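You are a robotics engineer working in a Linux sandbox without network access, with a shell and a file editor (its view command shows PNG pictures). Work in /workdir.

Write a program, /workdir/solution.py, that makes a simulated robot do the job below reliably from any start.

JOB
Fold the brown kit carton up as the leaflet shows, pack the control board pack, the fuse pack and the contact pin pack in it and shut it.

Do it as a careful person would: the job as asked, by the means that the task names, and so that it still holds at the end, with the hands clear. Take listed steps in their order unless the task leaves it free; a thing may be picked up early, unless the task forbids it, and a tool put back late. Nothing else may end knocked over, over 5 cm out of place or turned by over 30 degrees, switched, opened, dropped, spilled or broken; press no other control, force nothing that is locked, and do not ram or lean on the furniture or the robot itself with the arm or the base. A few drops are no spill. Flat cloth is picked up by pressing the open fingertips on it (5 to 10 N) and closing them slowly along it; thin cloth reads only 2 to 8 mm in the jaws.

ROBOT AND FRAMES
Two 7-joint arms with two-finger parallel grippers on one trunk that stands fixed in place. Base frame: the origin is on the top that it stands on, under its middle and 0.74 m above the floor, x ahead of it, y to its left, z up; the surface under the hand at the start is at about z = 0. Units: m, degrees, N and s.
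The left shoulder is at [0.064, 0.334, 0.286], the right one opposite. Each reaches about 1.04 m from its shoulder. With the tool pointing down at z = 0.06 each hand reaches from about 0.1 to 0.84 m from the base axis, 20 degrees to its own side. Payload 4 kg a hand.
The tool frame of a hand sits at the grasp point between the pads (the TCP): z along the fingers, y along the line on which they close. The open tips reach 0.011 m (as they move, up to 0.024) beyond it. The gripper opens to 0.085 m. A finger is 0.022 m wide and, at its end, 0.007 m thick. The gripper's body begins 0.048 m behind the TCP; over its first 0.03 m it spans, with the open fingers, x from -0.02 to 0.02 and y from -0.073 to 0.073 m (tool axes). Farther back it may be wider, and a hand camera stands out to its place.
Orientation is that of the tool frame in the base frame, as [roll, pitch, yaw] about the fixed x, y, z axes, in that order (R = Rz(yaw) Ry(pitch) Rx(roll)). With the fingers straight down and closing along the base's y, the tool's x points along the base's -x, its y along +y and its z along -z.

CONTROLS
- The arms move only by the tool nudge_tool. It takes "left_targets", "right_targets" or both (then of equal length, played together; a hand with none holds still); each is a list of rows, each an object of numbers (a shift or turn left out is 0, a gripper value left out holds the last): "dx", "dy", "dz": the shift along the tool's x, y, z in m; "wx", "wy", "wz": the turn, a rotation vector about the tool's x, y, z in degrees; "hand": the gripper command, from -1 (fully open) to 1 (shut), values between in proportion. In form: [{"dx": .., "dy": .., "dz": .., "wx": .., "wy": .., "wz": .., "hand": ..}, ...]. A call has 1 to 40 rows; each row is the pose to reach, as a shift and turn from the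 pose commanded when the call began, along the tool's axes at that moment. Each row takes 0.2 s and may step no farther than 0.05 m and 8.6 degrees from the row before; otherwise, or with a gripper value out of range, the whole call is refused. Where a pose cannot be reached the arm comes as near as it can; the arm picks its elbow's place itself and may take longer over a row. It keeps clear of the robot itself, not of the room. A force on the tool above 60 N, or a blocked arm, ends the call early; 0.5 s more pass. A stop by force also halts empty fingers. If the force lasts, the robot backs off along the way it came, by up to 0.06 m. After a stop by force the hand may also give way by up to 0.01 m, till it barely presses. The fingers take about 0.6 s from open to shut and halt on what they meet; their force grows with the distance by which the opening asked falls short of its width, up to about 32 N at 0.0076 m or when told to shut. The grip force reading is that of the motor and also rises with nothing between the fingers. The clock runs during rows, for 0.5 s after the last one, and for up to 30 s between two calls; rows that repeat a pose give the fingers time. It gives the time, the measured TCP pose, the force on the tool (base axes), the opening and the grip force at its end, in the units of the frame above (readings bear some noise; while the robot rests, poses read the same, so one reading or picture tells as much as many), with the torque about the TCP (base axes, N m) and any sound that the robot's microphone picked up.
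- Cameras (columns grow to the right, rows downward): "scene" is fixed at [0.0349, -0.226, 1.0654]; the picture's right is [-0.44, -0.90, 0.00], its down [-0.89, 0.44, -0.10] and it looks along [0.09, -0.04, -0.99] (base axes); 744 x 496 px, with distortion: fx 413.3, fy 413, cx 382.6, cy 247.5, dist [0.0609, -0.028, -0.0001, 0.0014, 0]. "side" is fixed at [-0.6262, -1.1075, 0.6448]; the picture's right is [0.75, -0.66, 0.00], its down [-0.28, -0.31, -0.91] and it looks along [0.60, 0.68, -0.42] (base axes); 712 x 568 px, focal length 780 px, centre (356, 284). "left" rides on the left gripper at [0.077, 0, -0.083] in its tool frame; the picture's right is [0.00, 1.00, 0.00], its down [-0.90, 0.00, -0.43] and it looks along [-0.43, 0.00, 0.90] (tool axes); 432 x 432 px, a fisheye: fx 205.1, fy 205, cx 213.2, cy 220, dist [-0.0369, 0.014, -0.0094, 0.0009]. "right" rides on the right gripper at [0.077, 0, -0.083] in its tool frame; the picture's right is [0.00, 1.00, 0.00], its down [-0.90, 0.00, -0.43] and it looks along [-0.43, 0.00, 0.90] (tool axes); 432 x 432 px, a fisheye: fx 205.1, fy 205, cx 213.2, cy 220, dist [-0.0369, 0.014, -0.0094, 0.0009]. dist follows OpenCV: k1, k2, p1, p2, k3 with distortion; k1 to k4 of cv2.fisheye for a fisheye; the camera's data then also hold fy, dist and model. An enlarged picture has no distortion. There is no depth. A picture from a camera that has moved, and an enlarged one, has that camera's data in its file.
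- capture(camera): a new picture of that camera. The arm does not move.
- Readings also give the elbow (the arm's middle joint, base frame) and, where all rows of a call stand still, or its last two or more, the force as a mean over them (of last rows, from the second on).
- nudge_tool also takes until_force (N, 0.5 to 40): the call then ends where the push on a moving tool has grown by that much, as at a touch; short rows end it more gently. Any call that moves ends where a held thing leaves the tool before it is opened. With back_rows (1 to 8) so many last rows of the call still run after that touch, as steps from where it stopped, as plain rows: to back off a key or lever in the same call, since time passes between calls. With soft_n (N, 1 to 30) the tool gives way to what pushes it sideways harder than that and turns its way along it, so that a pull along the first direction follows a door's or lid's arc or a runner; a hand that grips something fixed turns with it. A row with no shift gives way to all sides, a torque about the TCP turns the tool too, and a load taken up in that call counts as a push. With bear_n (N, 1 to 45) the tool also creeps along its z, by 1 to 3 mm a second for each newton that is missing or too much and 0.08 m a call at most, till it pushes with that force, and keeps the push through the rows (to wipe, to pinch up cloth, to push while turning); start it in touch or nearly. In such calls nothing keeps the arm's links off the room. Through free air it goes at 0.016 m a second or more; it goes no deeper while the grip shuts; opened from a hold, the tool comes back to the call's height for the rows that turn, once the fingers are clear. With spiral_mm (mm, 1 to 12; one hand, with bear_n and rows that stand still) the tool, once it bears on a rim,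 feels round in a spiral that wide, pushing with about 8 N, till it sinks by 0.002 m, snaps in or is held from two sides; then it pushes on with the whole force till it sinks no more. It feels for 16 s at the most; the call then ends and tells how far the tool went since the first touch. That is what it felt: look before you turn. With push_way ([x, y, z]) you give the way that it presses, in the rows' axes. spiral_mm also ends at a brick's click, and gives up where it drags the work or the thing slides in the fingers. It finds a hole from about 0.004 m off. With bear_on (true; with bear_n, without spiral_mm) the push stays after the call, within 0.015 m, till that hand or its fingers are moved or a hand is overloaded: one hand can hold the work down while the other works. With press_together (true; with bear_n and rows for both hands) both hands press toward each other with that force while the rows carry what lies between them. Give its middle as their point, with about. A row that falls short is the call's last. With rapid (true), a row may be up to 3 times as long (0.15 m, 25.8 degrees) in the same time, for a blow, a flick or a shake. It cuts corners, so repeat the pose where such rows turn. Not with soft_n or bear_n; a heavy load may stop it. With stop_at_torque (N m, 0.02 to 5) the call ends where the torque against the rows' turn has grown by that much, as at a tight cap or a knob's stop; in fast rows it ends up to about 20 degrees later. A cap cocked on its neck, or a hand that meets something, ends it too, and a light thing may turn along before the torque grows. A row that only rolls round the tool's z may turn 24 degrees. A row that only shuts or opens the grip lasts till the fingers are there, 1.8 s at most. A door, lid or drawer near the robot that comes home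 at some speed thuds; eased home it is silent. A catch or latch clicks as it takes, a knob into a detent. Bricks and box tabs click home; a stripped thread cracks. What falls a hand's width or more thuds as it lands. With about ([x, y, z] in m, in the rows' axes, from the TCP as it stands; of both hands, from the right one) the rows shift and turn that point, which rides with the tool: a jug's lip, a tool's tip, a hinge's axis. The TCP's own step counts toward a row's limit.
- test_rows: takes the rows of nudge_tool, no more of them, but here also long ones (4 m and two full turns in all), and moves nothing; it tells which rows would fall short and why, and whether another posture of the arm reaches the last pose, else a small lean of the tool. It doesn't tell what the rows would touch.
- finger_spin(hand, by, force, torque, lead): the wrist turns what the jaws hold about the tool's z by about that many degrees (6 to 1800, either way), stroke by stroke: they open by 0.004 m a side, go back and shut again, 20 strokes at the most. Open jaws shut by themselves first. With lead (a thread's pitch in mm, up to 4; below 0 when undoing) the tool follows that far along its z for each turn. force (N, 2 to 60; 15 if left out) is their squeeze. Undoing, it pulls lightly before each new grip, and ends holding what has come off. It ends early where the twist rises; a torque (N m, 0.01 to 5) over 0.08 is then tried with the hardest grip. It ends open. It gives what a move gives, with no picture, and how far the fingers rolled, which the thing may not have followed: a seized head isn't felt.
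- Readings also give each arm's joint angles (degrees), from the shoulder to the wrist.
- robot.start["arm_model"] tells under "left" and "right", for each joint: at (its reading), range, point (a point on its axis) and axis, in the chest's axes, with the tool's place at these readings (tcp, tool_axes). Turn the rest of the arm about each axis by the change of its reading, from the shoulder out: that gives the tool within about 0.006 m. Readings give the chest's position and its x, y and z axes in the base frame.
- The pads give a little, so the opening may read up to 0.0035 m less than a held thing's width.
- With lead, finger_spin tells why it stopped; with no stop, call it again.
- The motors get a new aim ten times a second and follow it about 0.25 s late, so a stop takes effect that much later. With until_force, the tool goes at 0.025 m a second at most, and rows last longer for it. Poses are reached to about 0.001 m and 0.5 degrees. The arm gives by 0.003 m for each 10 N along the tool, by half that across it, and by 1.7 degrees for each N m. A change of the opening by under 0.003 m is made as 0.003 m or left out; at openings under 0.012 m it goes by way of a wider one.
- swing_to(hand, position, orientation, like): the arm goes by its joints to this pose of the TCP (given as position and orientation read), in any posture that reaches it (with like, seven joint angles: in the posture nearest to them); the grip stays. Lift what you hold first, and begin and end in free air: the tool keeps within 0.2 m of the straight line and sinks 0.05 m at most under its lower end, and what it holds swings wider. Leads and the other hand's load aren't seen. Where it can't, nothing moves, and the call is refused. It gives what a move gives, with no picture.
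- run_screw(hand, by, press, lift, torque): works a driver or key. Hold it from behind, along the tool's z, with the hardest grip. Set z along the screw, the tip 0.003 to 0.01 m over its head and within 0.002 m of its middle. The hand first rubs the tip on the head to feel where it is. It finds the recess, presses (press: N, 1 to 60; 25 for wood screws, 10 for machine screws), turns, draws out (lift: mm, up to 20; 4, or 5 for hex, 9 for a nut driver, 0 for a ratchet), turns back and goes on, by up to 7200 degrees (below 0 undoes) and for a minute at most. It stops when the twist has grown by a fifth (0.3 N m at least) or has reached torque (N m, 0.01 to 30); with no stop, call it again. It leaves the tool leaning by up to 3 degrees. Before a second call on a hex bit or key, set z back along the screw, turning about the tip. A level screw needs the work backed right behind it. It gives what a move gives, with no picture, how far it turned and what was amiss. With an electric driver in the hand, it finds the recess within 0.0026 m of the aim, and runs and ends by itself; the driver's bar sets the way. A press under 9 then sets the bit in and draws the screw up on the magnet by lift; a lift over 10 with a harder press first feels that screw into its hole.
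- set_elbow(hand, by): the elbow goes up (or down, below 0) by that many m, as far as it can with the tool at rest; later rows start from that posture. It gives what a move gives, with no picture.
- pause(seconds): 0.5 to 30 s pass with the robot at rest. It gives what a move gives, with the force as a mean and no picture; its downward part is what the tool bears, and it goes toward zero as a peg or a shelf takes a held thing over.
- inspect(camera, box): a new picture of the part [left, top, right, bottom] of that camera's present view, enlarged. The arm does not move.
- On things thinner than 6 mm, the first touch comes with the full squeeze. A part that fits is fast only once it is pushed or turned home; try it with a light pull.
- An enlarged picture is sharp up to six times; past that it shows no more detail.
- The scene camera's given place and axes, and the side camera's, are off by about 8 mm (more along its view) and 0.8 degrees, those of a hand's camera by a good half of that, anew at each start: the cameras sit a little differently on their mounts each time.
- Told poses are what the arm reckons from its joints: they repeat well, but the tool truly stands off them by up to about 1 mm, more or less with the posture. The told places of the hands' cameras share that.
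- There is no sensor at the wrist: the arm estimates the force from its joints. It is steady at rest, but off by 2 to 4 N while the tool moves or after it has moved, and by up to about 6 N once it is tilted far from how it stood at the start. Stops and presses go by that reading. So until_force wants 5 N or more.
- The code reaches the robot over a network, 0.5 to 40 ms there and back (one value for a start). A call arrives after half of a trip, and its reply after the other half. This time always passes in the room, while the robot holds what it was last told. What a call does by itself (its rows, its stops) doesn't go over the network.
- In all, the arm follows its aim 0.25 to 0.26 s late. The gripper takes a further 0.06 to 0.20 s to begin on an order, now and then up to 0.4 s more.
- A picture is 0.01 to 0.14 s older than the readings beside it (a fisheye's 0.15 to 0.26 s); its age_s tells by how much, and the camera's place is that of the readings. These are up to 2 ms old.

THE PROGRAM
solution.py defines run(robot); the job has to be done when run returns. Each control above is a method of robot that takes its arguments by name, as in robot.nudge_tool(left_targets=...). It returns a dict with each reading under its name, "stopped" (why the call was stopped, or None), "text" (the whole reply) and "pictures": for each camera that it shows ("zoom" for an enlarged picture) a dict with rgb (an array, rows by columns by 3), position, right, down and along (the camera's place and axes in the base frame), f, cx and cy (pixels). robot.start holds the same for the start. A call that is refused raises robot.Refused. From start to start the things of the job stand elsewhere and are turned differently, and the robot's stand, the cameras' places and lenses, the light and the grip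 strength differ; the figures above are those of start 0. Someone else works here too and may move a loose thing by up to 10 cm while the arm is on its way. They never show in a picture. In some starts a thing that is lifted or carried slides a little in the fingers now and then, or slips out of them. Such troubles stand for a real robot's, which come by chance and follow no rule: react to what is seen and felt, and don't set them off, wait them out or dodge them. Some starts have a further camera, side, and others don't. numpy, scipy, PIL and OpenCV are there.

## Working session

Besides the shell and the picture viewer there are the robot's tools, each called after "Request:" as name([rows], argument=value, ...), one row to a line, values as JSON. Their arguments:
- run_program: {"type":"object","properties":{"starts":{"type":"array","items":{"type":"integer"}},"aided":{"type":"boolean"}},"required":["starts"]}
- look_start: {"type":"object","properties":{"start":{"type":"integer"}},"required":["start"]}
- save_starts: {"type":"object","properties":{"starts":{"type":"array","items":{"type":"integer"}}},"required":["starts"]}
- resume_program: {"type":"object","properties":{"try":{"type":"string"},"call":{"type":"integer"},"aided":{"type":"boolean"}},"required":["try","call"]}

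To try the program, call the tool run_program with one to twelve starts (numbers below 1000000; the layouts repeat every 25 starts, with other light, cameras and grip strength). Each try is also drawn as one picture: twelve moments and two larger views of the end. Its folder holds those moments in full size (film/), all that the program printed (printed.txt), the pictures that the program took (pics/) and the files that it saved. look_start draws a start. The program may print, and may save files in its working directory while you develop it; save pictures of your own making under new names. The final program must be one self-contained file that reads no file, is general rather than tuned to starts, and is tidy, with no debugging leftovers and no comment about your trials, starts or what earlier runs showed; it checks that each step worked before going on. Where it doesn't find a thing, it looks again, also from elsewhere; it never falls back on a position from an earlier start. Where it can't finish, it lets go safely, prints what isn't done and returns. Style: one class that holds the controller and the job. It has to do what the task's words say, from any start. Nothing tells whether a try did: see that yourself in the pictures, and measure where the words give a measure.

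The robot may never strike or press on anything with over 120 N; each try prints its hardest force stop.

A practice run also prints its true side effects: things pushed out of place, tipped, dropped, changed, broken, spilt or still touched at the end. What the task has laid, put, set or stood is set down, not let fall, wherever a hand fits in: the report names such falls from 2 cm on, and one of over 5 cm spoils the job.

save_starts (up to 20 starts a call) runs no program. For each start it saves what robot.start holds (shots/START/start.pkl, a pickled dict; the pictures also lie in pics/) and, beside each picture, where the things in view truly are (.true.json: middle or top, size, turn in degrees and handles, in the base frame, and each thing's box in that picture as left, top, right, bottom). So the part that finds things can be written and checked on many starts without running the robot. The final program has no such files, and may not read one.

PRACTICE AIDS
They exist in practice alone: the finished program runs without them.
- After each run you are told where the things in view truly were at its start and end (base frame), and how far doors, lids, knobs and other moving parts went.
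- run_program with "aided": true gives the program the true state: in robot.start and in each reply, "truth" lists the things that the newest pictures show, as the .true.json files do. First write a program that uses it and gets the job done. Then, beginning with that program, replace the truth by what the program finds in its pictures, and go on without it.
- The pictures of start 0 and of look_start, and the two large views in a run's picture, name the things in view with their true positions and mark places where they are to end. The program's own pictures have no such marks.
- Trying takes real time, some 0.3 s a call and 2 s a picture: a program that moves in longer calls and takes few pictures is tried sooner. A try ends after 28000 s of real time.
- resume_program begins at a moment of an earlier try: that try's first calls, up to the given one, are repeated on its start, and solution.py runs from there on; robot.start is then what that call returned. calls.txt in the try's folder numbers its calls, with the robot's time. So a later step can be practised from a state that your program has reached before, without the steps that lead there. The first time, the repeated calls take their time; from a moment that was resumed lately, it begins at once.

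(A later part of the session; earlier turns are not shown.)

View /workdir/dev/s1.png

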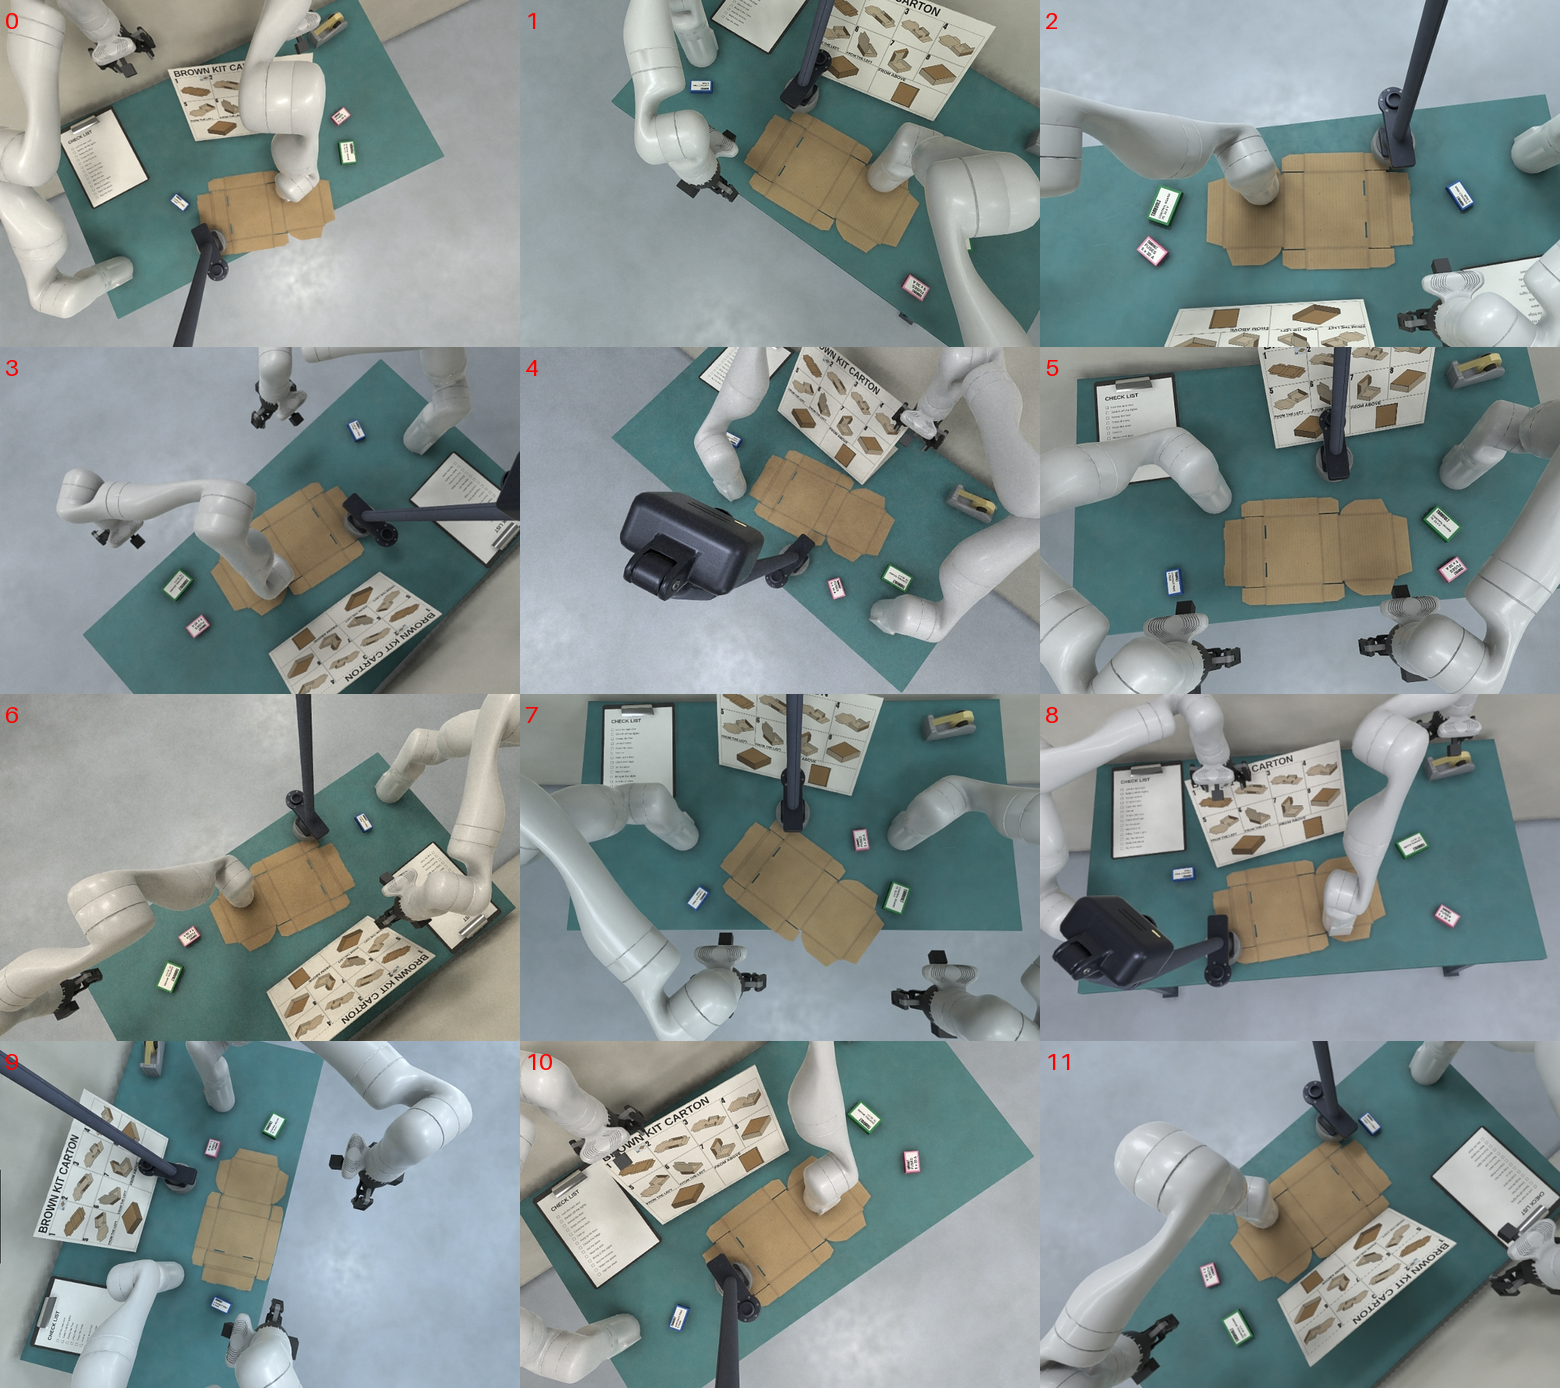

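View /workdir/dev/s2.png

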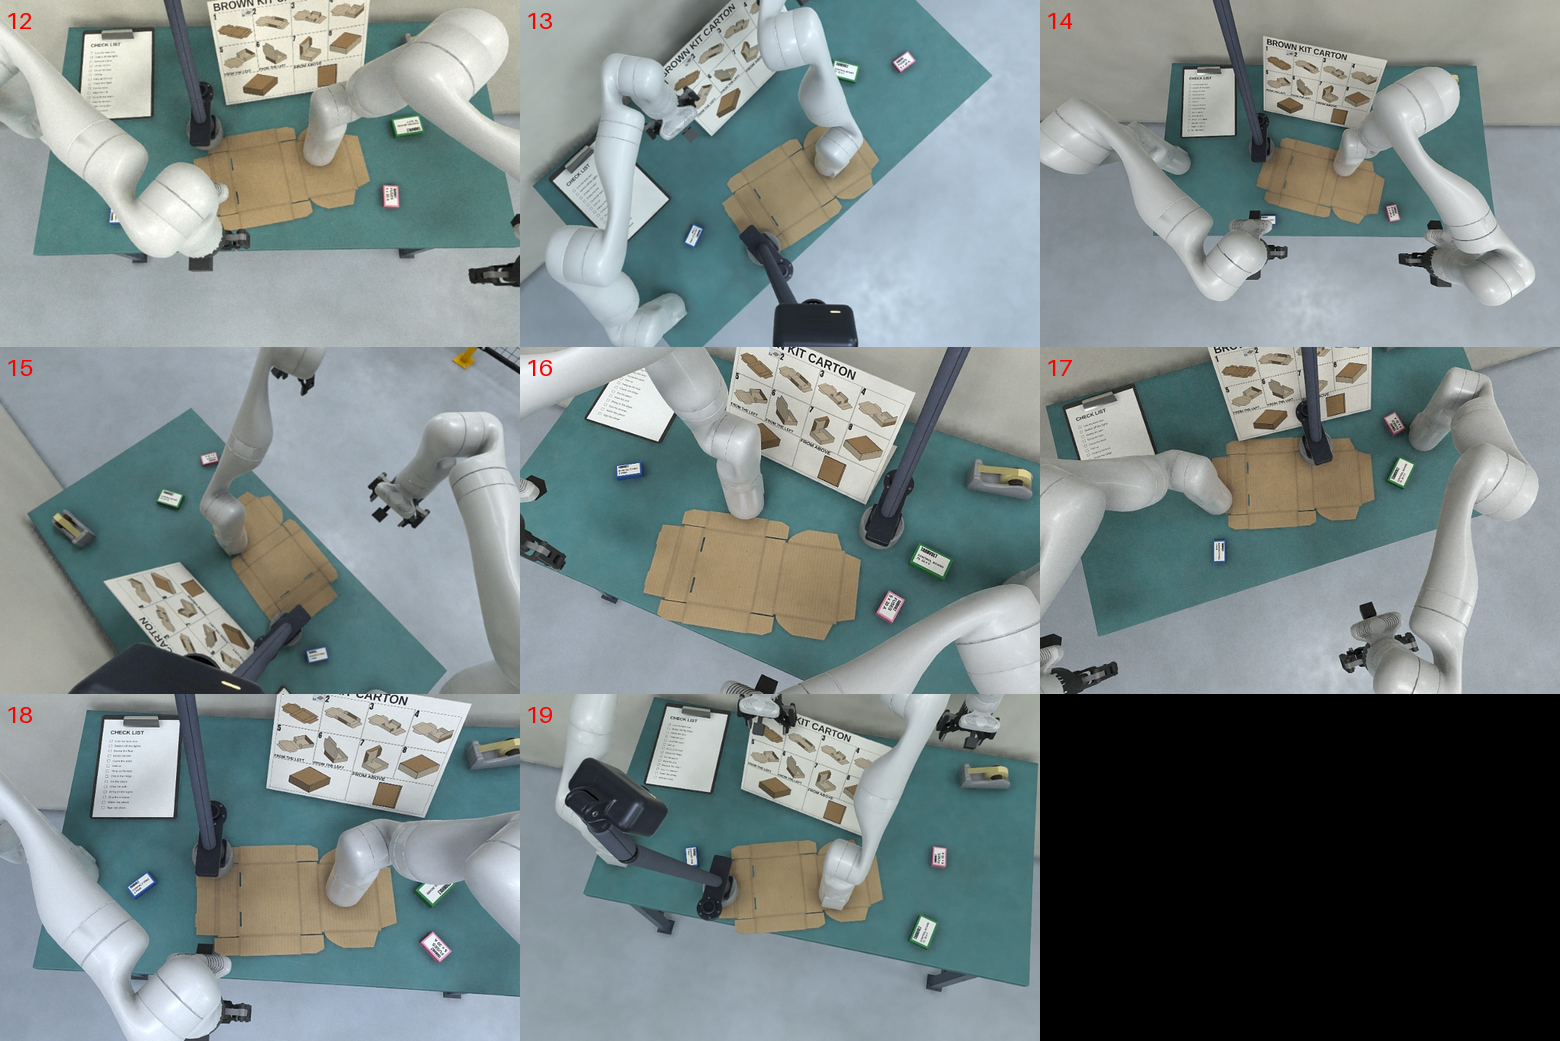

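```bash
cd /workdir; python3 - <<'E'
import json,pickle,glob
for i in [1,5,7,9,16]:
    T={}
    for f in glob.glob(f'shots/{i}/pics/*.true.json'):
        for t in json.load(open(f))['things']: T[t['name']]=t
    print(i)
    for n,t in T.items():
        if 'carton' in n: print('   ',{k:v for k,v in t.items() if k!='box'})
E
cat > solution.py <<'E'
from PIL import Image
def run(robot):
    for t in robot.start.get('truth',[]): print(t)
    for k,b in enumerate([[380,0,540,130],[520,0,680,130],[380,70,540,200],[520,70,680,200],[270,190,600,400]]):
        r=robot.inspect(camera='scene',box=b)
        print(r['text'])
        Image.fromarray(r['pictures']['zoom']['rgb']).save(f'z{k}.png')
E
```

```text
1
    {'name': 'brown kit carton', 'centre': [0.161, 0.152, 0.002], 'size': [0.183, 0.153, 0.003], 'yaw': 4.0, 'tilt': 0, 'foot_top_z': [0.0, 0.003]}
    {'name': 'brown kit carton inside', 'top': [0.16, 0.154, 0.003], 'size': [0.156, 0.116], 'yaw': 4.0}
    {'name': 'brown kit carton right front ear', 'centre': [0.284, 0.059, 0.002], 'handles': [[0.281, 0.036, 0.002]], 'moves': 'turns', 'axis': [-1.0, -0.08, 0.0], 'pivot': [0.282, 0.088, 0.002], 'now': -0.0, 'shut_open': [90.0, 0.0]}
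    {'name': 'brown kit carton right side', 'centre': [0.276, 0.161, 0.002], 'moves': 'turns', 'axis': [0.08, -1.0, 0.0], 'pivot': [0.252, 0.159, 0.002], 'now': 0.0, 'shut_open': [90.0, 0.0]}
    {'name': 'brown kit carton inner wall', 'centre': [0.173, -0.003, 0.002], 'handles': [[0.174, -0.018, 0.002]], 'moves': 'turns', 'axis': [-1.0, -0.08, 0.0], 'pivot': [0.171, 0.021, 0.002], 'now': 0.0, 'shut_open': [90.0, 0.0]}
    {'name': 'brown kit carton wall top', 'centre': [0.171, 0.024, 0.002], 'moves': 'turns', 'axis': [-1.0, -0.08, 0.0], 'pivot': [0.17, 0.028, 0.002], 'now': -0.0, 'shut_open': [90.0, 0.0]}
    {'name': 'brown kit carton front wall', 'centre': [0.168, 0.051, 0.002], 'moves': 'turns', 'axis': [-1.0, -0.08, 0.0], 'pivot': [0.167, 0.075, 0.002], 'now': -0.0, 'shut_open': [90.0, 0.0]}
    {'name': 'brown kit carton right back ear', 'centre': [0.268, 0.261, 0.002], 'handles': [[0.262, 0.281, 0.002]], 'moves': 'turns', 'axis': [1.0, 0.08, 0.0], 'pivot': [0.271, 0.234, 0.002], 'now': 0.0, 'shut_open': [90.0, 0.0]}
    {'name': 'brown kit carton left front ear', 'centre': [0.053, 0.041, 0.002], 'handles': [[0.065, 0.019, 0.002]], 'moves': 'turns', 'axis': [-1.0, -0.08, 0.0], 'pivot': [0.05, 0.07, 0.002], 'now': -0.0, 'shut_open': [90.0, 0.0]}
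    {'name': 'brown kit carton back wall', 'centre': [0.153, 0.252, 0.002], 'moves': 'turns', 'axis': [1.0, 0.08, 0.0], 'pivot': [0.155, 0.228, 0.002], 'now': -0.0, 'shut_open': [90.0, 0.0]}
    {'name': 'brown kit carton right lid wing', 'centre': [0.25, 0.359, 0.002], 'handles': [[0.263, 0.371, 0.002]], 'moves': 'turns', 'axis': [0.08, -1.0, 0.0], 'pivot': [0.232, 0.354, 0.002], 'now': 0.0, 'shut_open': [90.0, 0.0]}
    {'name': 'brown kit carton left side', 'centre': [0.045, 0.143, 0.002], 'moves': 'turns', 'axis': [-0.08, 1.0, 0.0], 'pivot': [0.069, 0.145, 0.002], 'now': 0.0, 'shut_open': [90.0, 0.0]}
5
    {'name': 'brown kit carton', 'centre': [0.224, -0.134, 0.002], 'size': [0.183, 0.153, 0.003], 'yaw': -3.0, 'tilt': 0, 'foot_top_z': [0.0, 0.003]}
    {'name': 'brown kit carton inside', 'top': [0.224, -0.132, 0.003], 'size': [0.156, 0.116], 'yaw': -3.0}
    {'name': 'brown kit carton right lid wing', 'centre': [0.34, 0.059, 0.002], 'handles': [[0.354, 0.069, 0.002]], 'moves': 'turns', 'axis': [-0.05, -1.0, 0.0], 'pivot': [0.321, 0.057, 0.002], 'now': 0.0, 'shut_open': [90.0, 0.0]}
    {'name': 'brown kit carton right back ear', 'centre': [0.344, -0.04, 0.002], 'handles': [[0.341, -0.02, 0.002]], 'moves': 'turns', 'axis': [1.0, -0.05, 0.0], 'pivot': [0.344, -0.067, 0.002], 'now': 0.0, 'shut_open': [90.0, 0.0]}
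    {'name': 'brown kit carton right front ear', 'centre': [0.333, -0.243, 0.002], 'handles': [[0.328, -0.265, 0.002]], 'moves': 'turns', 'axis': [-1.0, 0.05, 0.0], 'pivot': [0.336, -0.214, 0.002], 'now': -0.0, 'shut_open': [90.0, 0.0]}
    {'name': 'brown kit carton right side', 'centre': [0.339, -0.14, 0.002], 'moves': 'turns', 'axis': [-0.05, -1.0, 0.0], 'pivot': [0.315, -0.139, 0.002], 'now': 0.0, 'shut_open': [90.0, 0.0]}
    {'name': 'brown kit carton lid', 'centre': [0.234, 0.062, 0.002], 'moves': 'turns', 'axis': [1.0, -0.05, 0.0], 'pivot': [0.23, -0.01, 0.002], 'now': 0.0, 'shut_open': [90.0, 0.0]}
    {'name': 'brown kit carton back wall', 'centre': [0.229, -0.034, 0.002], 'moves': 'turns', 'axis': [1.0, -0.05, 0.0], 'pivot': [0.228, -0.058, 0.002], 'now': -0.0, 'shut_open': [90.0, 0.0]}
    {'name': 'brown kit carton lid flap', 'centre': [0.239, 0.153, 0.002], 'handles': [[0.24, 0.165, 0.002]], 'moves': 'turns', 'axis': [1.0, -0.05, 0.0], 'pivot': [0.238, 0.133, 0.002], 'now': 0.0, 'shut_open': [90.0, 0.0]}
    {'name': 'brown kit carton inner wall', 'centre': [0.215, -0.289, 0.002], 'handles': [[0.214, -0.305, 0.002]], 'moves': 'turns', 'axis': [-1.0, 0.05, 0.0], 'pivot': [0.216, -0.265, 0.002], 'now': 0.0, 'shut_open': [90.0, 0.0]}
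    {'name': 'brown kit carton wall top', 'centre': [0.217, -0.262, 0.002], 'moves': 'turns', 'axis': [-1.0, 0.05, 0.0], 'pivot': [0.217, -0.259, 0.002], 'now': -0.0, 'shut_open': [90.0, 0.0]}
    {'name': 'brown kit carton front wall', 'centre': [0.218, -0.235, 0.002], 'moves': 'turns', 'axis': [-1.0, 0.05, 0.0], 'pivot': [0.219, -0.211, 0.002], 'now': -0.0, 'shut_open': [90.0, 0.0]}
    {'name': 'brown kit carton left lid wing', 'centre': [0.129, 0.071, 0.002], 'handles': [[0.116, 0.082, 0.002]], 'moves': 'turns', 'axis': [0.05, 1.0, 0.0], 'pivot': [0.148, 0.067, 0.002], 'now': 0.0, 'shut_open': [90.0, 0.0]}
7
    {'name': 'brown kit carton', 'centre': [0.193, -0.024, 0.002], 'size': [0.183, 0.153, 0.003], 'yaw': -37.0, 'tilt': 0, 'foot_top_z': [0.0, 0.003]}
    {'name': 'brown kit carton inside', 'top': [0.194, -0.022, 0.003], 'size': [0.156, 0.116], 'yaw': -37.0}
    {'name': 'brown kit carton lid flap', 'centre': [0.367, 0.205, 0.002], 'handles': [[0.375, 0.214, 0.002]], 'moves': 'turns', 'axis': [0.79, -0.61, 0.0], 'pivot': [0.355, 0.189, 0.002], 'now': 0.0, 'shut_open': [90.0, 0.0]}
    {'name': 'brown kit carton right back ear', 'centre': [0.346, -0.014, 0.002], 'handles': [[0.355, 0.005, 0.002]], 'moves': 'turns', 'axis': [0.79, -0.61, 0.0], 'pivot': [0.33, -0.036, 0.002], 'now': 0.0, 'shut_open': [90.0, 0.0]}
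    {'name': 'brown kit carton right side', 'centre': [0.285, -0.094, 0.002], 'moves': 'turns', 'axis': [-0.61, -0.79, 0.0], 'pivot': [0.266, -0.079, 0.002], 'now': 0.0, 'shut_open': [90.0, 0.0]}
    {'name': 'brown kit carton lid', 'centre': [0.312, 0.132, 0.002], 'moves': 'turns', 'axis': [0.79, -0.61, 0.0], 'pivot': [0.269, 0.075, 0.002], 'now': -0.0, 'shut_open': [90.0, 0.0]}
    {'name': 'brown kit carton right lid wing', 'centre': [0.398, 0.071, 0.002], 'handles': [[0.415, 0.071, 0.002]], 'moves': 'turns', 'axis': [-0.61, -0.79, 0.0], 'pivot': [0.381, 0.079, 0.002], 'now': 0.0, 'shut_open': [90.0, 0.0]}
    {'name': 'brown kit carton right front ear', 'centre': [0.223, -0.175, 0.002], 'handles': [[0.205, -0.191, 0.002]], 'moves': 'turns', 'axis': [-0.79, 0.61, 0.0], 'pivot': [0.241, -0.152, 0.002], 'now': -0.0, 'shut_open': [90.0, 0.0]}
    {'name': 'brown kit carton left lid wing', 'centre': [0.23, 0.199, 0.002], 'handles': [[0.226, 0.216, 0.002]], 'moves': 'turns', 'axis': [0.61, 0.79, 0.0], 'pivot': [0.243, 0.185, 0.002], 'now': 0.0, 'shut_open': [90.0, 0.0]}
    {'name': 'brown kit carton back wall', 'centre': [0.254, 0.056, 0.002], 'moves': 'turns', 'axis': [0.79, -0.61, 0.0], 'pivot': [0.239, 0.037, 0.002], 'now': -0.0, 'shut_open': [90.0, 0.0]}
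    {'name': 'brown kit carton front wall', 'centre': [0.132, -0.104, 0.002], 'moves': 'turns', 'axis': [-0.79, 0.61, 0.0], 'pivot': [0.146, -0.085, 0.002], 'now': -0.0, 'shut_open': [90.0, 0.0]}
    {'name': 'brown kit carton wall top', 'centre': [0.115, -0.126, 0.002], 'moves': 'turns', 'axis': [-0.79, 0.61, 0.0], 'pivot': [0.117, -0.123, 0.002], 'now': -0.0, 'shut_open': [90.0, 0.0]}
    {'name': 'brown kit carton left back ear', 'centre': [0.162, 0.126, 0.002], 'handles': [[0.182, 0.136, 0.002]], 'moves': 'turns', 'axis': [0.79, -0.61, 0.0], 'pivot': [0.145, 0.105, 0.002], 'now': 0.0, 'shut_open': [90.0, 0.0]}
9
    {'name': 'brown kit carton', 'centre': [0.247, -0.14, 0.002], 'size': [0.183, 0.153, 0.003], 'yaw': 1.0, 'tilt': 0, 'foot_top_z': [0.0, 0.003]}
    {'name': 'brown kit carton inside', 'top': [0.247, -0.138, 0.003], 'size': [0.156, 0.116], 'yaw': 1.0}
    {'name': 'brown kit carton right front ear', 'centre': [0.365, -0.24, 0.002], 'handles': [[0.362, -0.262, 0.002]], 'moves': 'turns', 'axis': [-1.0, -0.02, 0.0], 'pivot': [0.365, -0.21, 0.002], 'now': -0.0, 'shut_open': [90.0, 0.0]}
    {'name': 'brown kit carton inner wall', 'centre': [0.251, -0.295, 0.002], 'handles': [[0.252, -0.311, 0.002]], 'moves': 'turns', 'axis': [-1.0, -0.02, 0.0], 'pivot': [0.251, -0.271, 0.002], 'now': 0.0, 'shut_open': [90.0, 0.0]}
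    {'name': 'brown kit carton wall top', 'centre': [0.25, -0.268, 0.002], 'moves': 'turns', 'axis': [-1.0, -0.02, 0.0], 'pivot': [0.25, -0.265, 0.002], 'now': -0.0, 'shut_open': [90.0, 0.0]}
    {'name': 'brown kit carton front wall', 'centre': [0.25, -0.241, 0.002], 'moves': 'turns', 'axis': [-1.0, -0.02, 0.0], 'pivot': [0.249, -0.217, 0.002], 'now': -0.0, 'shut_open': [90.0, 0.0]}
    {'name': 'brown kit carton right back ear', 'centre': [0.36, -0.037, 0.002], 'handles': [[0.355, -0.017, 0.002]], 'moves': 'turns', 'axis': [1.0, 0.02, 0.0], 'pivot': [0.362, -0.064, 0.002], 'now': 0.0, 'shut_open': [90.0, 0.0]}
    {'name': 'brown kit carton right lid wing', 'centre': [0.348, 0.062, 0.002], 'handles': [[0.361, 0.073, 0.002]], 'moves': 'turns', 'axis': [0.02, -1.0, 0.0], 'pivot': [0.329, 0.058, 0.002], 'now': 0.0, 'shut_open': [90.0, 0.0]}
    {'name': 'brown kit carton right side', 'centre': [0.363, -0.137, 0.002], 'moves': 'turns', 'axis': [0.02, -1.0, 0.0], 'pivot': [0.339, -0.138, 0.002], 'now': 0.0, 'shut_open': [90.0, 0.0]}
    {'name': 'brown kit carton left front ear', 'centre': [0.134, -0.245, 0.002], 'handles': [[0.145, -0.268, 0.002]], 'moves': 'turns', 'axis': [-1.0, -0.02, 0.0], 'pivot': [0.133, -0.216, 0.002], 'now': -0.0, 'shut_open': [90.0, 0.0]}
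    {'name': 'brown kit carton lid', 'centre': [0.242, 0.056, 0.002], 'moves': 'turns', 'axis': [1.0, 0.02, 0.0], 'pivot': [0.244, -0.016, 0.002], 'now': 0.0, 'shut_open': [90.0, 0.0]}
16
    {'name': 'brown kit carton', 'centre': [0.233, -0.298, 0.002], 'size': [0.183, 0.153, 0.003], 'yaw': 14.0, 'tilt': 0, 'foot_top_z': [0.0, 0.003]}
    {'name': 'brown kit carton inside', 'top': [0.233, -0.297, 0.003], 'size': [0.156, 0.116], 'yaw': 14.0}
    {'name': 'brown kit carton inner wall', 'centre': [0.27, -0.449, 0.002], 'handles': [[0.274, -0.464, 0.002]], 'moves': 'turns', 'axis': [-0.97, -0.24, 0.0], 'pivot': [0.264, -0.426, 0.002], 'now': 0.0, 'shut_open': [90.0, 0.0]}
    {'name': 'brown kit carton right front ear', 'centre': [0.37, -0.37, 0.002], 'handles': [[0.371, -0.393, 0.002]], 'moves': 'turns', 'axis': [-0.97, -0.24, 0.0], 'pivot': [0.363, -0.341, 0.002], 'now': -0.0, 'shut_open': [90.0, 0.0]}
    {'name': 'brown kit carton wall top', 'centre': [0.264, -0.423, 0.002], 'moves': 'turns', 'axis': [-0.97, -0.24, 0.0], 'pivot': [0.263, -0.419, 0.002], 'now': -0.0, 'shut_open': [90.0, 0.0]}
    {'name': 'brown kit carton front wall', 'centre': [0.257, -0.396, 0.002], 'moves': 'turns', 'axis': [-0.97, -0.24, 0.0], 'pivot': [0.251, -0.373, 0.002], 'now': -0.0, 'shut_open': [90.0, 0.0]}
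    {'name': 'brown kit carton right back ear', 'centre': [0.321, -0.173, 0.002], 'handles': [[0.312, -0.154, 0.002]], 'moves': 'turns', 'axis': [0.97, 0.24, 0.0], 'pivot': [0.328, -0.199, 0.002], 'now': 0.0, 'shut_open': [90.0, 0.0]}
    {'name': 'brown kit carton right lid wing', 'centre': [0.287, -0.08, 0.002], 'handles': [[0.298, -0.066, 0.002]], 'moves': 'turns', 'axis': [0.24, -0.97, 0.0], 'pivot': [0.27, -0.087, 0.002], 'now': 0.0, 'shut_open': [90.0, 0.0]}
    {'name': 'brown kit carton right side', 'centre': [0.345, -0.271, 0.002], 'moves': 'turns', 'axis': [0.24, -0.97, 0.0], 'pivot': [0.322, -0.276, 0.002], 'now': 0.0, 'shut_open': [90.0, 0.0]}
    {'name': 'brown kit carton left front ear', 'centre': [0.145, -0.425, 0.002], 'handles': [[0.16, -0.445, 0.002]], 'moves': 'turns', 'axis': [-0.97, -0.24, 0.0], 'pivot': [0.138, -0.397, 0.002], 'now': -0.0, 'shut_open': [90.0, 0.0]}
```

Request:
run_program(starts=[18], aided=true)

```text
start 18: the program ran to its end; ended at 1 s after 5 calls; force stops 0; side effects: none; picture: runs/004_start18/film.png
truly, at the start (base frame, m): brown kit carton middle [0.094, 0.144, 0.002], turned 5.0 degrees; control board pack middle [0.048, 0.549, 0.01], turned -45.0 degrees; brown kit carton inside top [0.094, 0.146, 0.003], turned 5.0 degrees; fuse pack middle [0.193, 0.541, 0.009], turned -137.0 degrees; contact pin pack middle [0.08, -0.172, 0.009], turned 133.0 degrees; brown kit carton right front ear middle [0.217, 0.052, 0.002], turned to -0.0 degrees (shut 90.0, open 0.0); brown kit carton right side middle [0.209, 0.154, 0.002], turned to 0.0 degrees (shut 90.0, open 0.0); brown kit carton right back ear middle [0.201, 0.254, 0.002], turned to 0.0 degrees (shut 90.0, open 0.0); brown kit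 carton front wall middle [0.102, 0.044, 0.002], turned to -0.0 degrees (shut 90.0, open 0.0); brown kit carton wall top middle [0.104, 0.016, 0.002], turned to -0.0 degrees (shut 90.0, open 0.0); brown kit carton inner wall middle [0.107, -0.01, 0.002], turned to 0.0 degrees (shut 90.0, open 0.0); brown kit carton right lid wing middle [0.182, 0.351, 0.002], turned to 0.0 degrees (shut 90.0, open 0.0)
truly, at the end (base frame, m): brown kit carton middle [0.094, 0.144, 0.002], turned 5.0 degrees; control board pack middle [0.048, 0.549, 0.01], turned -45.0 degrees; brown kit carton inside top [0.094, 0.146, 0.003], turned 5.0 degrees; fuse pack middle [0.193, 0.541, 0.009], turned -137.0 degrees; contact pin pack middle [0.08, -0.172, 0.009], turned 133.0 degrees; brown kit carton right front ear middle [0.217, 0.052, 0.002], turned to -0.0 degrees (shut 90.0, open 0.0); brown kit carton right side middle [0.209, 0.154, 0.002], turned to 0.0 degrees (shut 90.0, open 0.0); brown kit carton right back ear middle [0.201, 0.254, 0.002], turned to 0.0 degrees (shut 90.0, open 0.0); brown kit carton front wall middle [0.102, 0.044, 0.002], turned to -0.0 degrees (shut 90.0, open 0.0); brown kit carton wall top middle [0.104, 0.016, 0.002], turned to -0.0 degrees (shut 90.0, open 0.0); brown kit carton inner wall middle [0.107, -0.01, 0.002], turned to 0.0 degrees (shut 90.0, open 0.0); brown kit carton right lid wing middle [0.182, 0.351, 0.002], turned to 0.0 degrees (shut 90.0, open 0.0)
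truly, parts that move: brown kit carton right front ear turns from 90 (shut) to 0 (open) degrees: -0 at the start, -0 to -0 on the way, -0 at the end; brown kit carton right side turns from 90 (shut) to 0 (open) degrees: 0 at the start, 0 to 0 on the way, 0 at the end; brown kit carton right back ear turns from 90 (shut) to 0 (open) degrees: 0 at the start, 0 to 0 on the way, 0 at the end; brown kit carton front wall turns from 90 (shut) to 0 (open) degrees: -0 at the start, -0 to -0 on the way, -0 at the end; brown kit carton wall top turns from 90 (shut) to 0 (open) degrees: -0 at the start, -0 to -0 on the way, -0 at the end; brown kit carton inner wall turns from 90 (shut) to 0 (open) degrees: 0 at the start, 0 to 0 on the way, 0 at the end; brown kit carton right lid wing turns from 90 (shut) to 0 (open) degrees: 0 at the start, 0 to 0 on the way, 0 at the end
{'name': 'brown kit carton', 'centre': [0.094, 0.144, 0.002], 'size': [0.183, 0.153, 0.003], 'yaw': 5.0, 'tilt': 0, 'foot_top_z': [0.0, 0.003]}
{'name': 'control board pack', 'centre': [0.048, 0.549, 0.01], 'size': [0.085, 0.056, 0.02], 'yaw': -45.0, 'tilt': 0, 'foot_top_z': [0.0, 0.02]}
{'name': 'brown kit carton inside', 'top': [0.094, 0.146, 0.003], 'size': [0.156, 0.116], 'yaw': 5.0}
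{'name': 'fuse pack', 'centre': [0.193, 0.541, 0.009], 'size': [0.06, 0.04, 0.018], 'yaw': -137.0, 'tilt': 0, 'foot_top_z': [0.0, 0.018]}
{'name': 'contact pin pack', 'centre': [0.08, -0.172, 0.009], 'size': [0.065, 0.036, 0.018], 'yaw': 133.0, 'tilt': 0, 'foot_top_z': [0.0, 0.018]}
{'name': 'brown kit carton right front ear', 'centre': [0.217, 0.052, 0.002], 'handles': [[0.215, 0.029, 0.002]], 'moves': 'turns', 'axis': [-1.0, -0.08, 0.0], 'pivot': [0.216, 0.081, 0.002], 'now': -0.0, 'shut_open': [90.0, 0.0]}
{'name': 'brown kit carton right side', 'centre': [0.209, 0.154, 0.002], 'moves': 'turns', 'axis': [0.08, -1.0, 0.0], 'pivot': [0.185, 0.152, 0.002], 'now': 0.0, 'shut_open': [90.0, 0.0]}
{'name': 'brown kit carton right back ear', 'centre': [0.201, 0.254, 0.002], 'handles': [[0.195, 0.274, 0.002]], 'moves': 'turns', 'axis': [1.0, 0.08, 0.0], 'pivot': [0.204, 0.227, 0.002], 'now': 0.0, 'shut_open': [90.0, 0.0]}
{'name': 'brown kit carton front wall', 'centre': [0.102, 0.044, 0.002], 'moves': 'turns', 'axis': [-1.0, -0.08, 0.0], 'pivot': [0.1, 0.068, 0.002], 'now': -0.0, 'shut_open': [90.0, 0.0]}
{'name': 'brown kit carton wall top', 'centre': [0.104, 0.016, 0.002], 'moves': 'turns', 'axis': [-1.0, -0.08, 0.0], 'pivot': [0.104, 0.02, 0.002], 'now': -0.0, 'shut_open': [90.0, 0.0]}
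{'name': 'brown kit carton inner wall', 'centre': [0.107, -0.01, 0.002], 'handles': [[0.108, -0.026, 0.002]], 'moves': 'turns', 'axis': [-1.0, -0.08, 0.0], 'pivot': [0.105, 0.013, 0.002], 'now': 0.0, 'shut_open': [90.0, 0.0]}
{'name': 'brown kit carton right lid wing', 'centre': [0.182, 0.351, 0.002], 'handles': [[0.195, 0.364, 0.002]], 'moves': 'turns', 'axis': [0.08, -1.0, 0.0], 'pivot': [0.164, 0.347, 0.002], 'now': 0.0, 'shut_open': [90.0, 0.0]}
3.88 times; it has an f, cx and cy of its own
3.88 times; it has an f, cx and cy of its own
3.86 times; it has an f, cx and cy of its own
3.87 times; it has an f, cx and cy of its own
2.27 times; it has an f, cx and cy of its own
```

```bash
cd /workdir; ls -R runs/004_start18 | head -50; cat runs/004_start18/calls.txt; python3 - <<'E'
from PIL import Image
ims=[Image.open(f'runs/004_start18/z{k}.png') if __import__('os').path.exists(f'runs/004_start18/z{k}.png') else None for k in range(4)]
print(ims)
if ims[0]:
    w,h=ims[0].size
    S=Image.new('RGB',(2*w,2*h))
    for k,im in enumerate(ims): S.paste(im,(k%2*w,k//2*h))
    S.save('dev/s1.png')
E
```

```text
runs/004_start18:
calls.txt
film
film.png
pics
printed.txt
solution.py
z0.png
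z1.png
z2.png
z3.png
z4.png

runs/004_start18/film:
00_0s.png
01_0s.png
02_0s.png
03_0s.png
04_0s.png
05_0s.png
06_1s.png
07_1s.png
08_1s.png
09_1s.png
10_1s.png
11_1s.png

runs/004_start18/pics:
000_left.json
000_left.png
000_right.json
000_right.png
000_scene.json
000_scene.png
000_side.json
000_side.png
001_zoom.json
001_zoom.png
002_zoom.json
002_zoom.png
003_zoom.json
003_zoom.png
004_zoom.json
004_zoom.png
005_zoom.json
005_zoom.png
1 0.1 s inspect
2 0.3 s inspect
3 0.5 s inspect
4 0.8 s inspect
5 1.1 s inspect
[<PIL.PngImagePlugin.PngImageFile image mode=RGB size=744x500 at 0x7FFBFE5716A0>, <PIL.PngImagePlugin.PngImageFile image mode=RGB size=744x500 at 0x7FFBFE6F1F90>, <PIL.PngImagePlugin.PngImageFile image mode=RGB size=744x500 at 0x7FFBFE420910>, <PIL.PngImagePlugin.PngImageFile image mode=RGB size=744x500 at 0x7FFBFE596780>]
```

View /workdir/dev/s1.png

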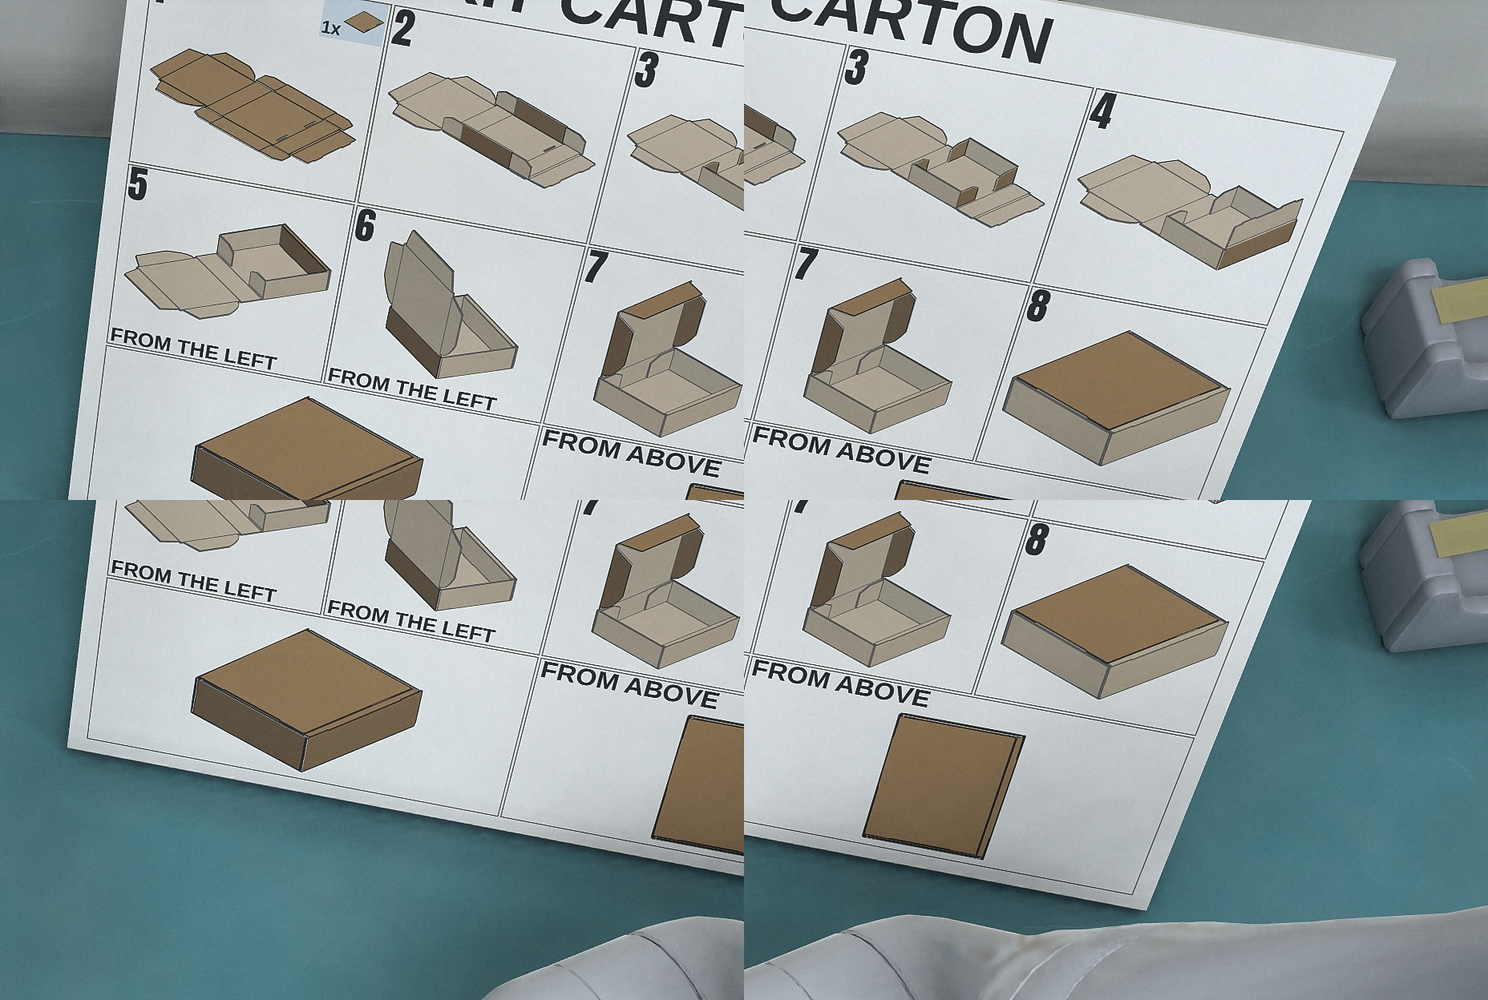

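View /workdir/runs/004_start18/z4.png

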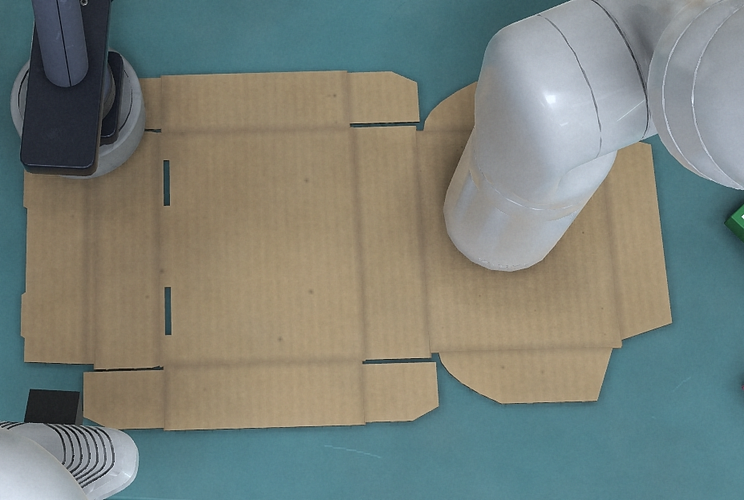

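View /workdir/runs/004_start18/film.png

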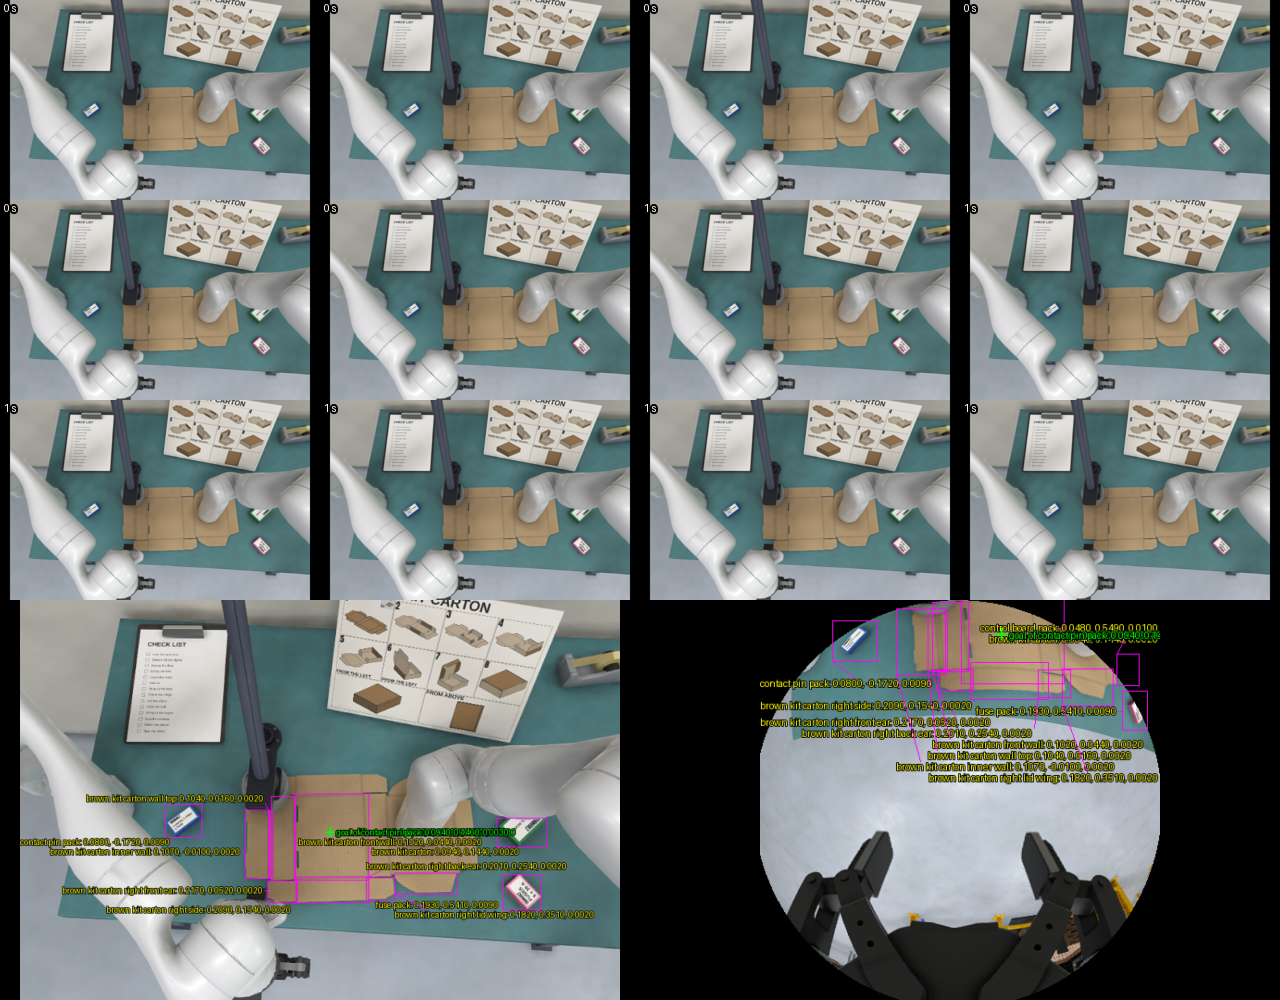

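```bash
cd /workdir; which gcc g++ cc clang; python3 -c "import numpy,scipy,cv2,PIL;print(numpy.__version__,scipy.__version__,cv2.__version__,PIL.__version__)"; python3 -c "import matplotlib" ; 
cat > dev/lib0.py <<'E'
import numpy as np, time
from scipy.spatial.transform import Rotation as Rot
from PIL import Image
np.set_printoptions(precision=4,suppress=True,linewidth=200)
def unit(v):
    v=np.asarray(v,float); return v/np.linalg.norm(v)
def pose(p,z=(0,0,-1),y=(0,1,0)):
    z=unit(z); y=unit(np.asarray(y,float)-z*np.dot(y,z)); T=np.eye(4); T[:3,0]=np.cross(y,z);T[:3,1]=y;T[:3,2]=z;T[:3,3]=p; return T
def shift(T,d):
    T=T.copy();T[:3,3]+=d;return T
def tip(p,z=(0,0,-1),y=(0,1,0),L=0.024):
    return pose(np.asarray(p,float)-L*unit(z),z,y)
def between(A,B,step=0.03,turn=7.0,L=0.0):
    rv=Rot.from_matrix(A[:3,:3].T@B[:3,:3]).as_rotvec()
    n=max(1,int(np.ceil(max(np.linalg.norm(B[:3,3]-A[:3,3])/step,np.degrees(np.linalg.norm(rv))/turn)-1e-6)))
    out=[];a=A[:3,3]+L*A[:3,2];b=B[:3,3]+L*B[:3,2]
    for k in range(1,n+1):
        T=np.eye(4);T[:3,:3]=A[:3,:3]@Rot.from_rotvec(rv*k/n).as_matrix();T[:3,3]=a+(b-a)*k/n-L*T[:3,2];out.append(T)
    return out
class Bot:
    def __init__(s,robot):
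        s.r=robot;s.last=robot.start;s.cmd={h:s.meas(h) for h in('left','right')};s.n=0;s.truth={}
        s.take(robot.start)
    def take(s,r):
        if 'left_position' in r: s.last=r
        for t in r.get('truth') or []: s.truth[t['name'].replace('brown kit carton ','')]=t
        return r
    def meas(s,h):
        T=np.eye(4);T[:3,:3]=Rot.from_euler('xyz',s.last[h+'_orientation'],degrees=True).as_matrix();T[:3,3]=s.last[h+'_position'];return T
    def rows(s,h,Ts,g):
        C=np.linalg.inv(s.cmd[h]);out=[]
        for i,T in enumerate(Ts):
            D=C@T;w=Rot.from_matrix(D[:3,:3]).as_rotvec(degrees=True)
            row=dict(zip(('dx','dy','dz','wx','wy','wz'),map(float,(*D[:3,3],*w))))
            if g is not None: row['hand']=float(g[i] if np.ndim(g) else g)
            out.append(row)
        return out
    def go(s,left=None,right=None,gl=None,gr=None,step=0.03,turn=7.0,say=True,**kw):
        P={}
        for h,W in(('left',left),('right',right)):
            if W is None: continue
            if isinstance(W,np.ndarray): W=[W]
            cur=s.cmd[h];P[h]=[]
            for T in W: P[h]+=between(cur,T,step,turn,0.024);cur=T
        n=max(map(len,P.values()))
        for h in P: P[h]+=[P[h][-1]]*(n-len(P[h]))
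        for i in range(0,n,40):
            t0=time.time()
            a={h+'_targets':s.rows(h,P[h][i:i+40],gl if h=='left' else gr) for h in P}
            r=s.take(s.r.nudge_tool(**a,**kw))
            for h in P:
                s.cmd[h]=P[h][i:i+40][-1] if not r['stopped'] and 'bear_n' not in kw and 'soft_n' not in kw else s.meas(h)
            if say:
                for h in P: print(f"t{r['time']:.1f} {h[0]} tip",(s.meas(h)@[0,0,0.024,1])[:3],'err',np.round((s.meas(h)[:3,3]-P[h][i:i+40][-1][:3,3])*1000,1),'F',r[h+'_force'],'w',r[h+'_grip_width'],r['stopped'] or '')
            if r['stopped']: break
        return r
    def swing(s,h,T,like=None):
        a=dict(hand=h,position=[float(v) for v in T[:3,3]],orientation=[float(v) for v in Rot.from_matrix(T[:3,:3]).as_euler('xyz',degrees=True)])
        if like is not None: a['like']=[float(v) for v in like]
        r=s.take(s.r.swing_to(**a));s.cmd[h]=s.meas(h);return r
    def snap(s,cam,box=None,name=None):
        r=s.take(s.r.inspect(camera=cam,box=box) if box else s.r.capture(camera=cam))
        return r
    def angles(s):
        print({k:v['now'] for k,v in s.truth.items() if 'now' in v},{k:s.truth['brown kit carton'][k] for k in('centre','yaw','tilt')})
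E
cat > dev/e1.py <<'E'
def run(robot):
    b=Bot(robot)
    t0=time.time()
    r=b.go(left=tip((0.2,-0.08,0.10),(0,-0.5,-1),(0,1,0)),right=tip((0.378,-0.14,0.10),(-0.0,0.3,-1),(0,1,0)),gl=1,gr=1)
    print(time.time()-t0,r['text'],list(r),list(r['pictures']))
    t0=time.time()
    r=b.go(left=tip((0.2,-0.08,0.02),(0,-0.5,-1),(0,1,0)))
    r=b.go(left=tip((0.2,-0.08,-0.005),(0,-0.5,-1),(0,1,0)),until_force=8,step=0.005)
    print(time.time()-t0,r['text'])
    b.angles()
    r=b.go(left=b.cmd['left'],bear_n=15,bear_on=True)
    print(r['text'])
    b.snap('scene');b.snap('side')
    b.angles()
E
cat dev/lib0.py dev/e1.py > solution.py
```

```text
2.3.5 1.16.1 4.12.0 12.3.0which: no gcc in (/usr/local/sbin:/usr/local/bin:/usr/sbin:/usr/bin:/sbin:/bin)
which: no g++ in (/usr/local/sbin:/usr/local/bin:/usr/sbin:/usr/bin:/sbin:/bin)
which: no cc in (/usr/local/sbin:/usr/local/bin:/usr/sbin:/usr/bin:/sbin:/bin)
which: no clang in (/usr/local/sbin:/usr/local/bin:/usr/sbin:/usr/bin:/sbin:/bin)
Traceback (most recent call last):
  File "<string>", line 1, in <module>
    import matplotlib
ModuleNotFoundError: No module named 'matplotlib'
```

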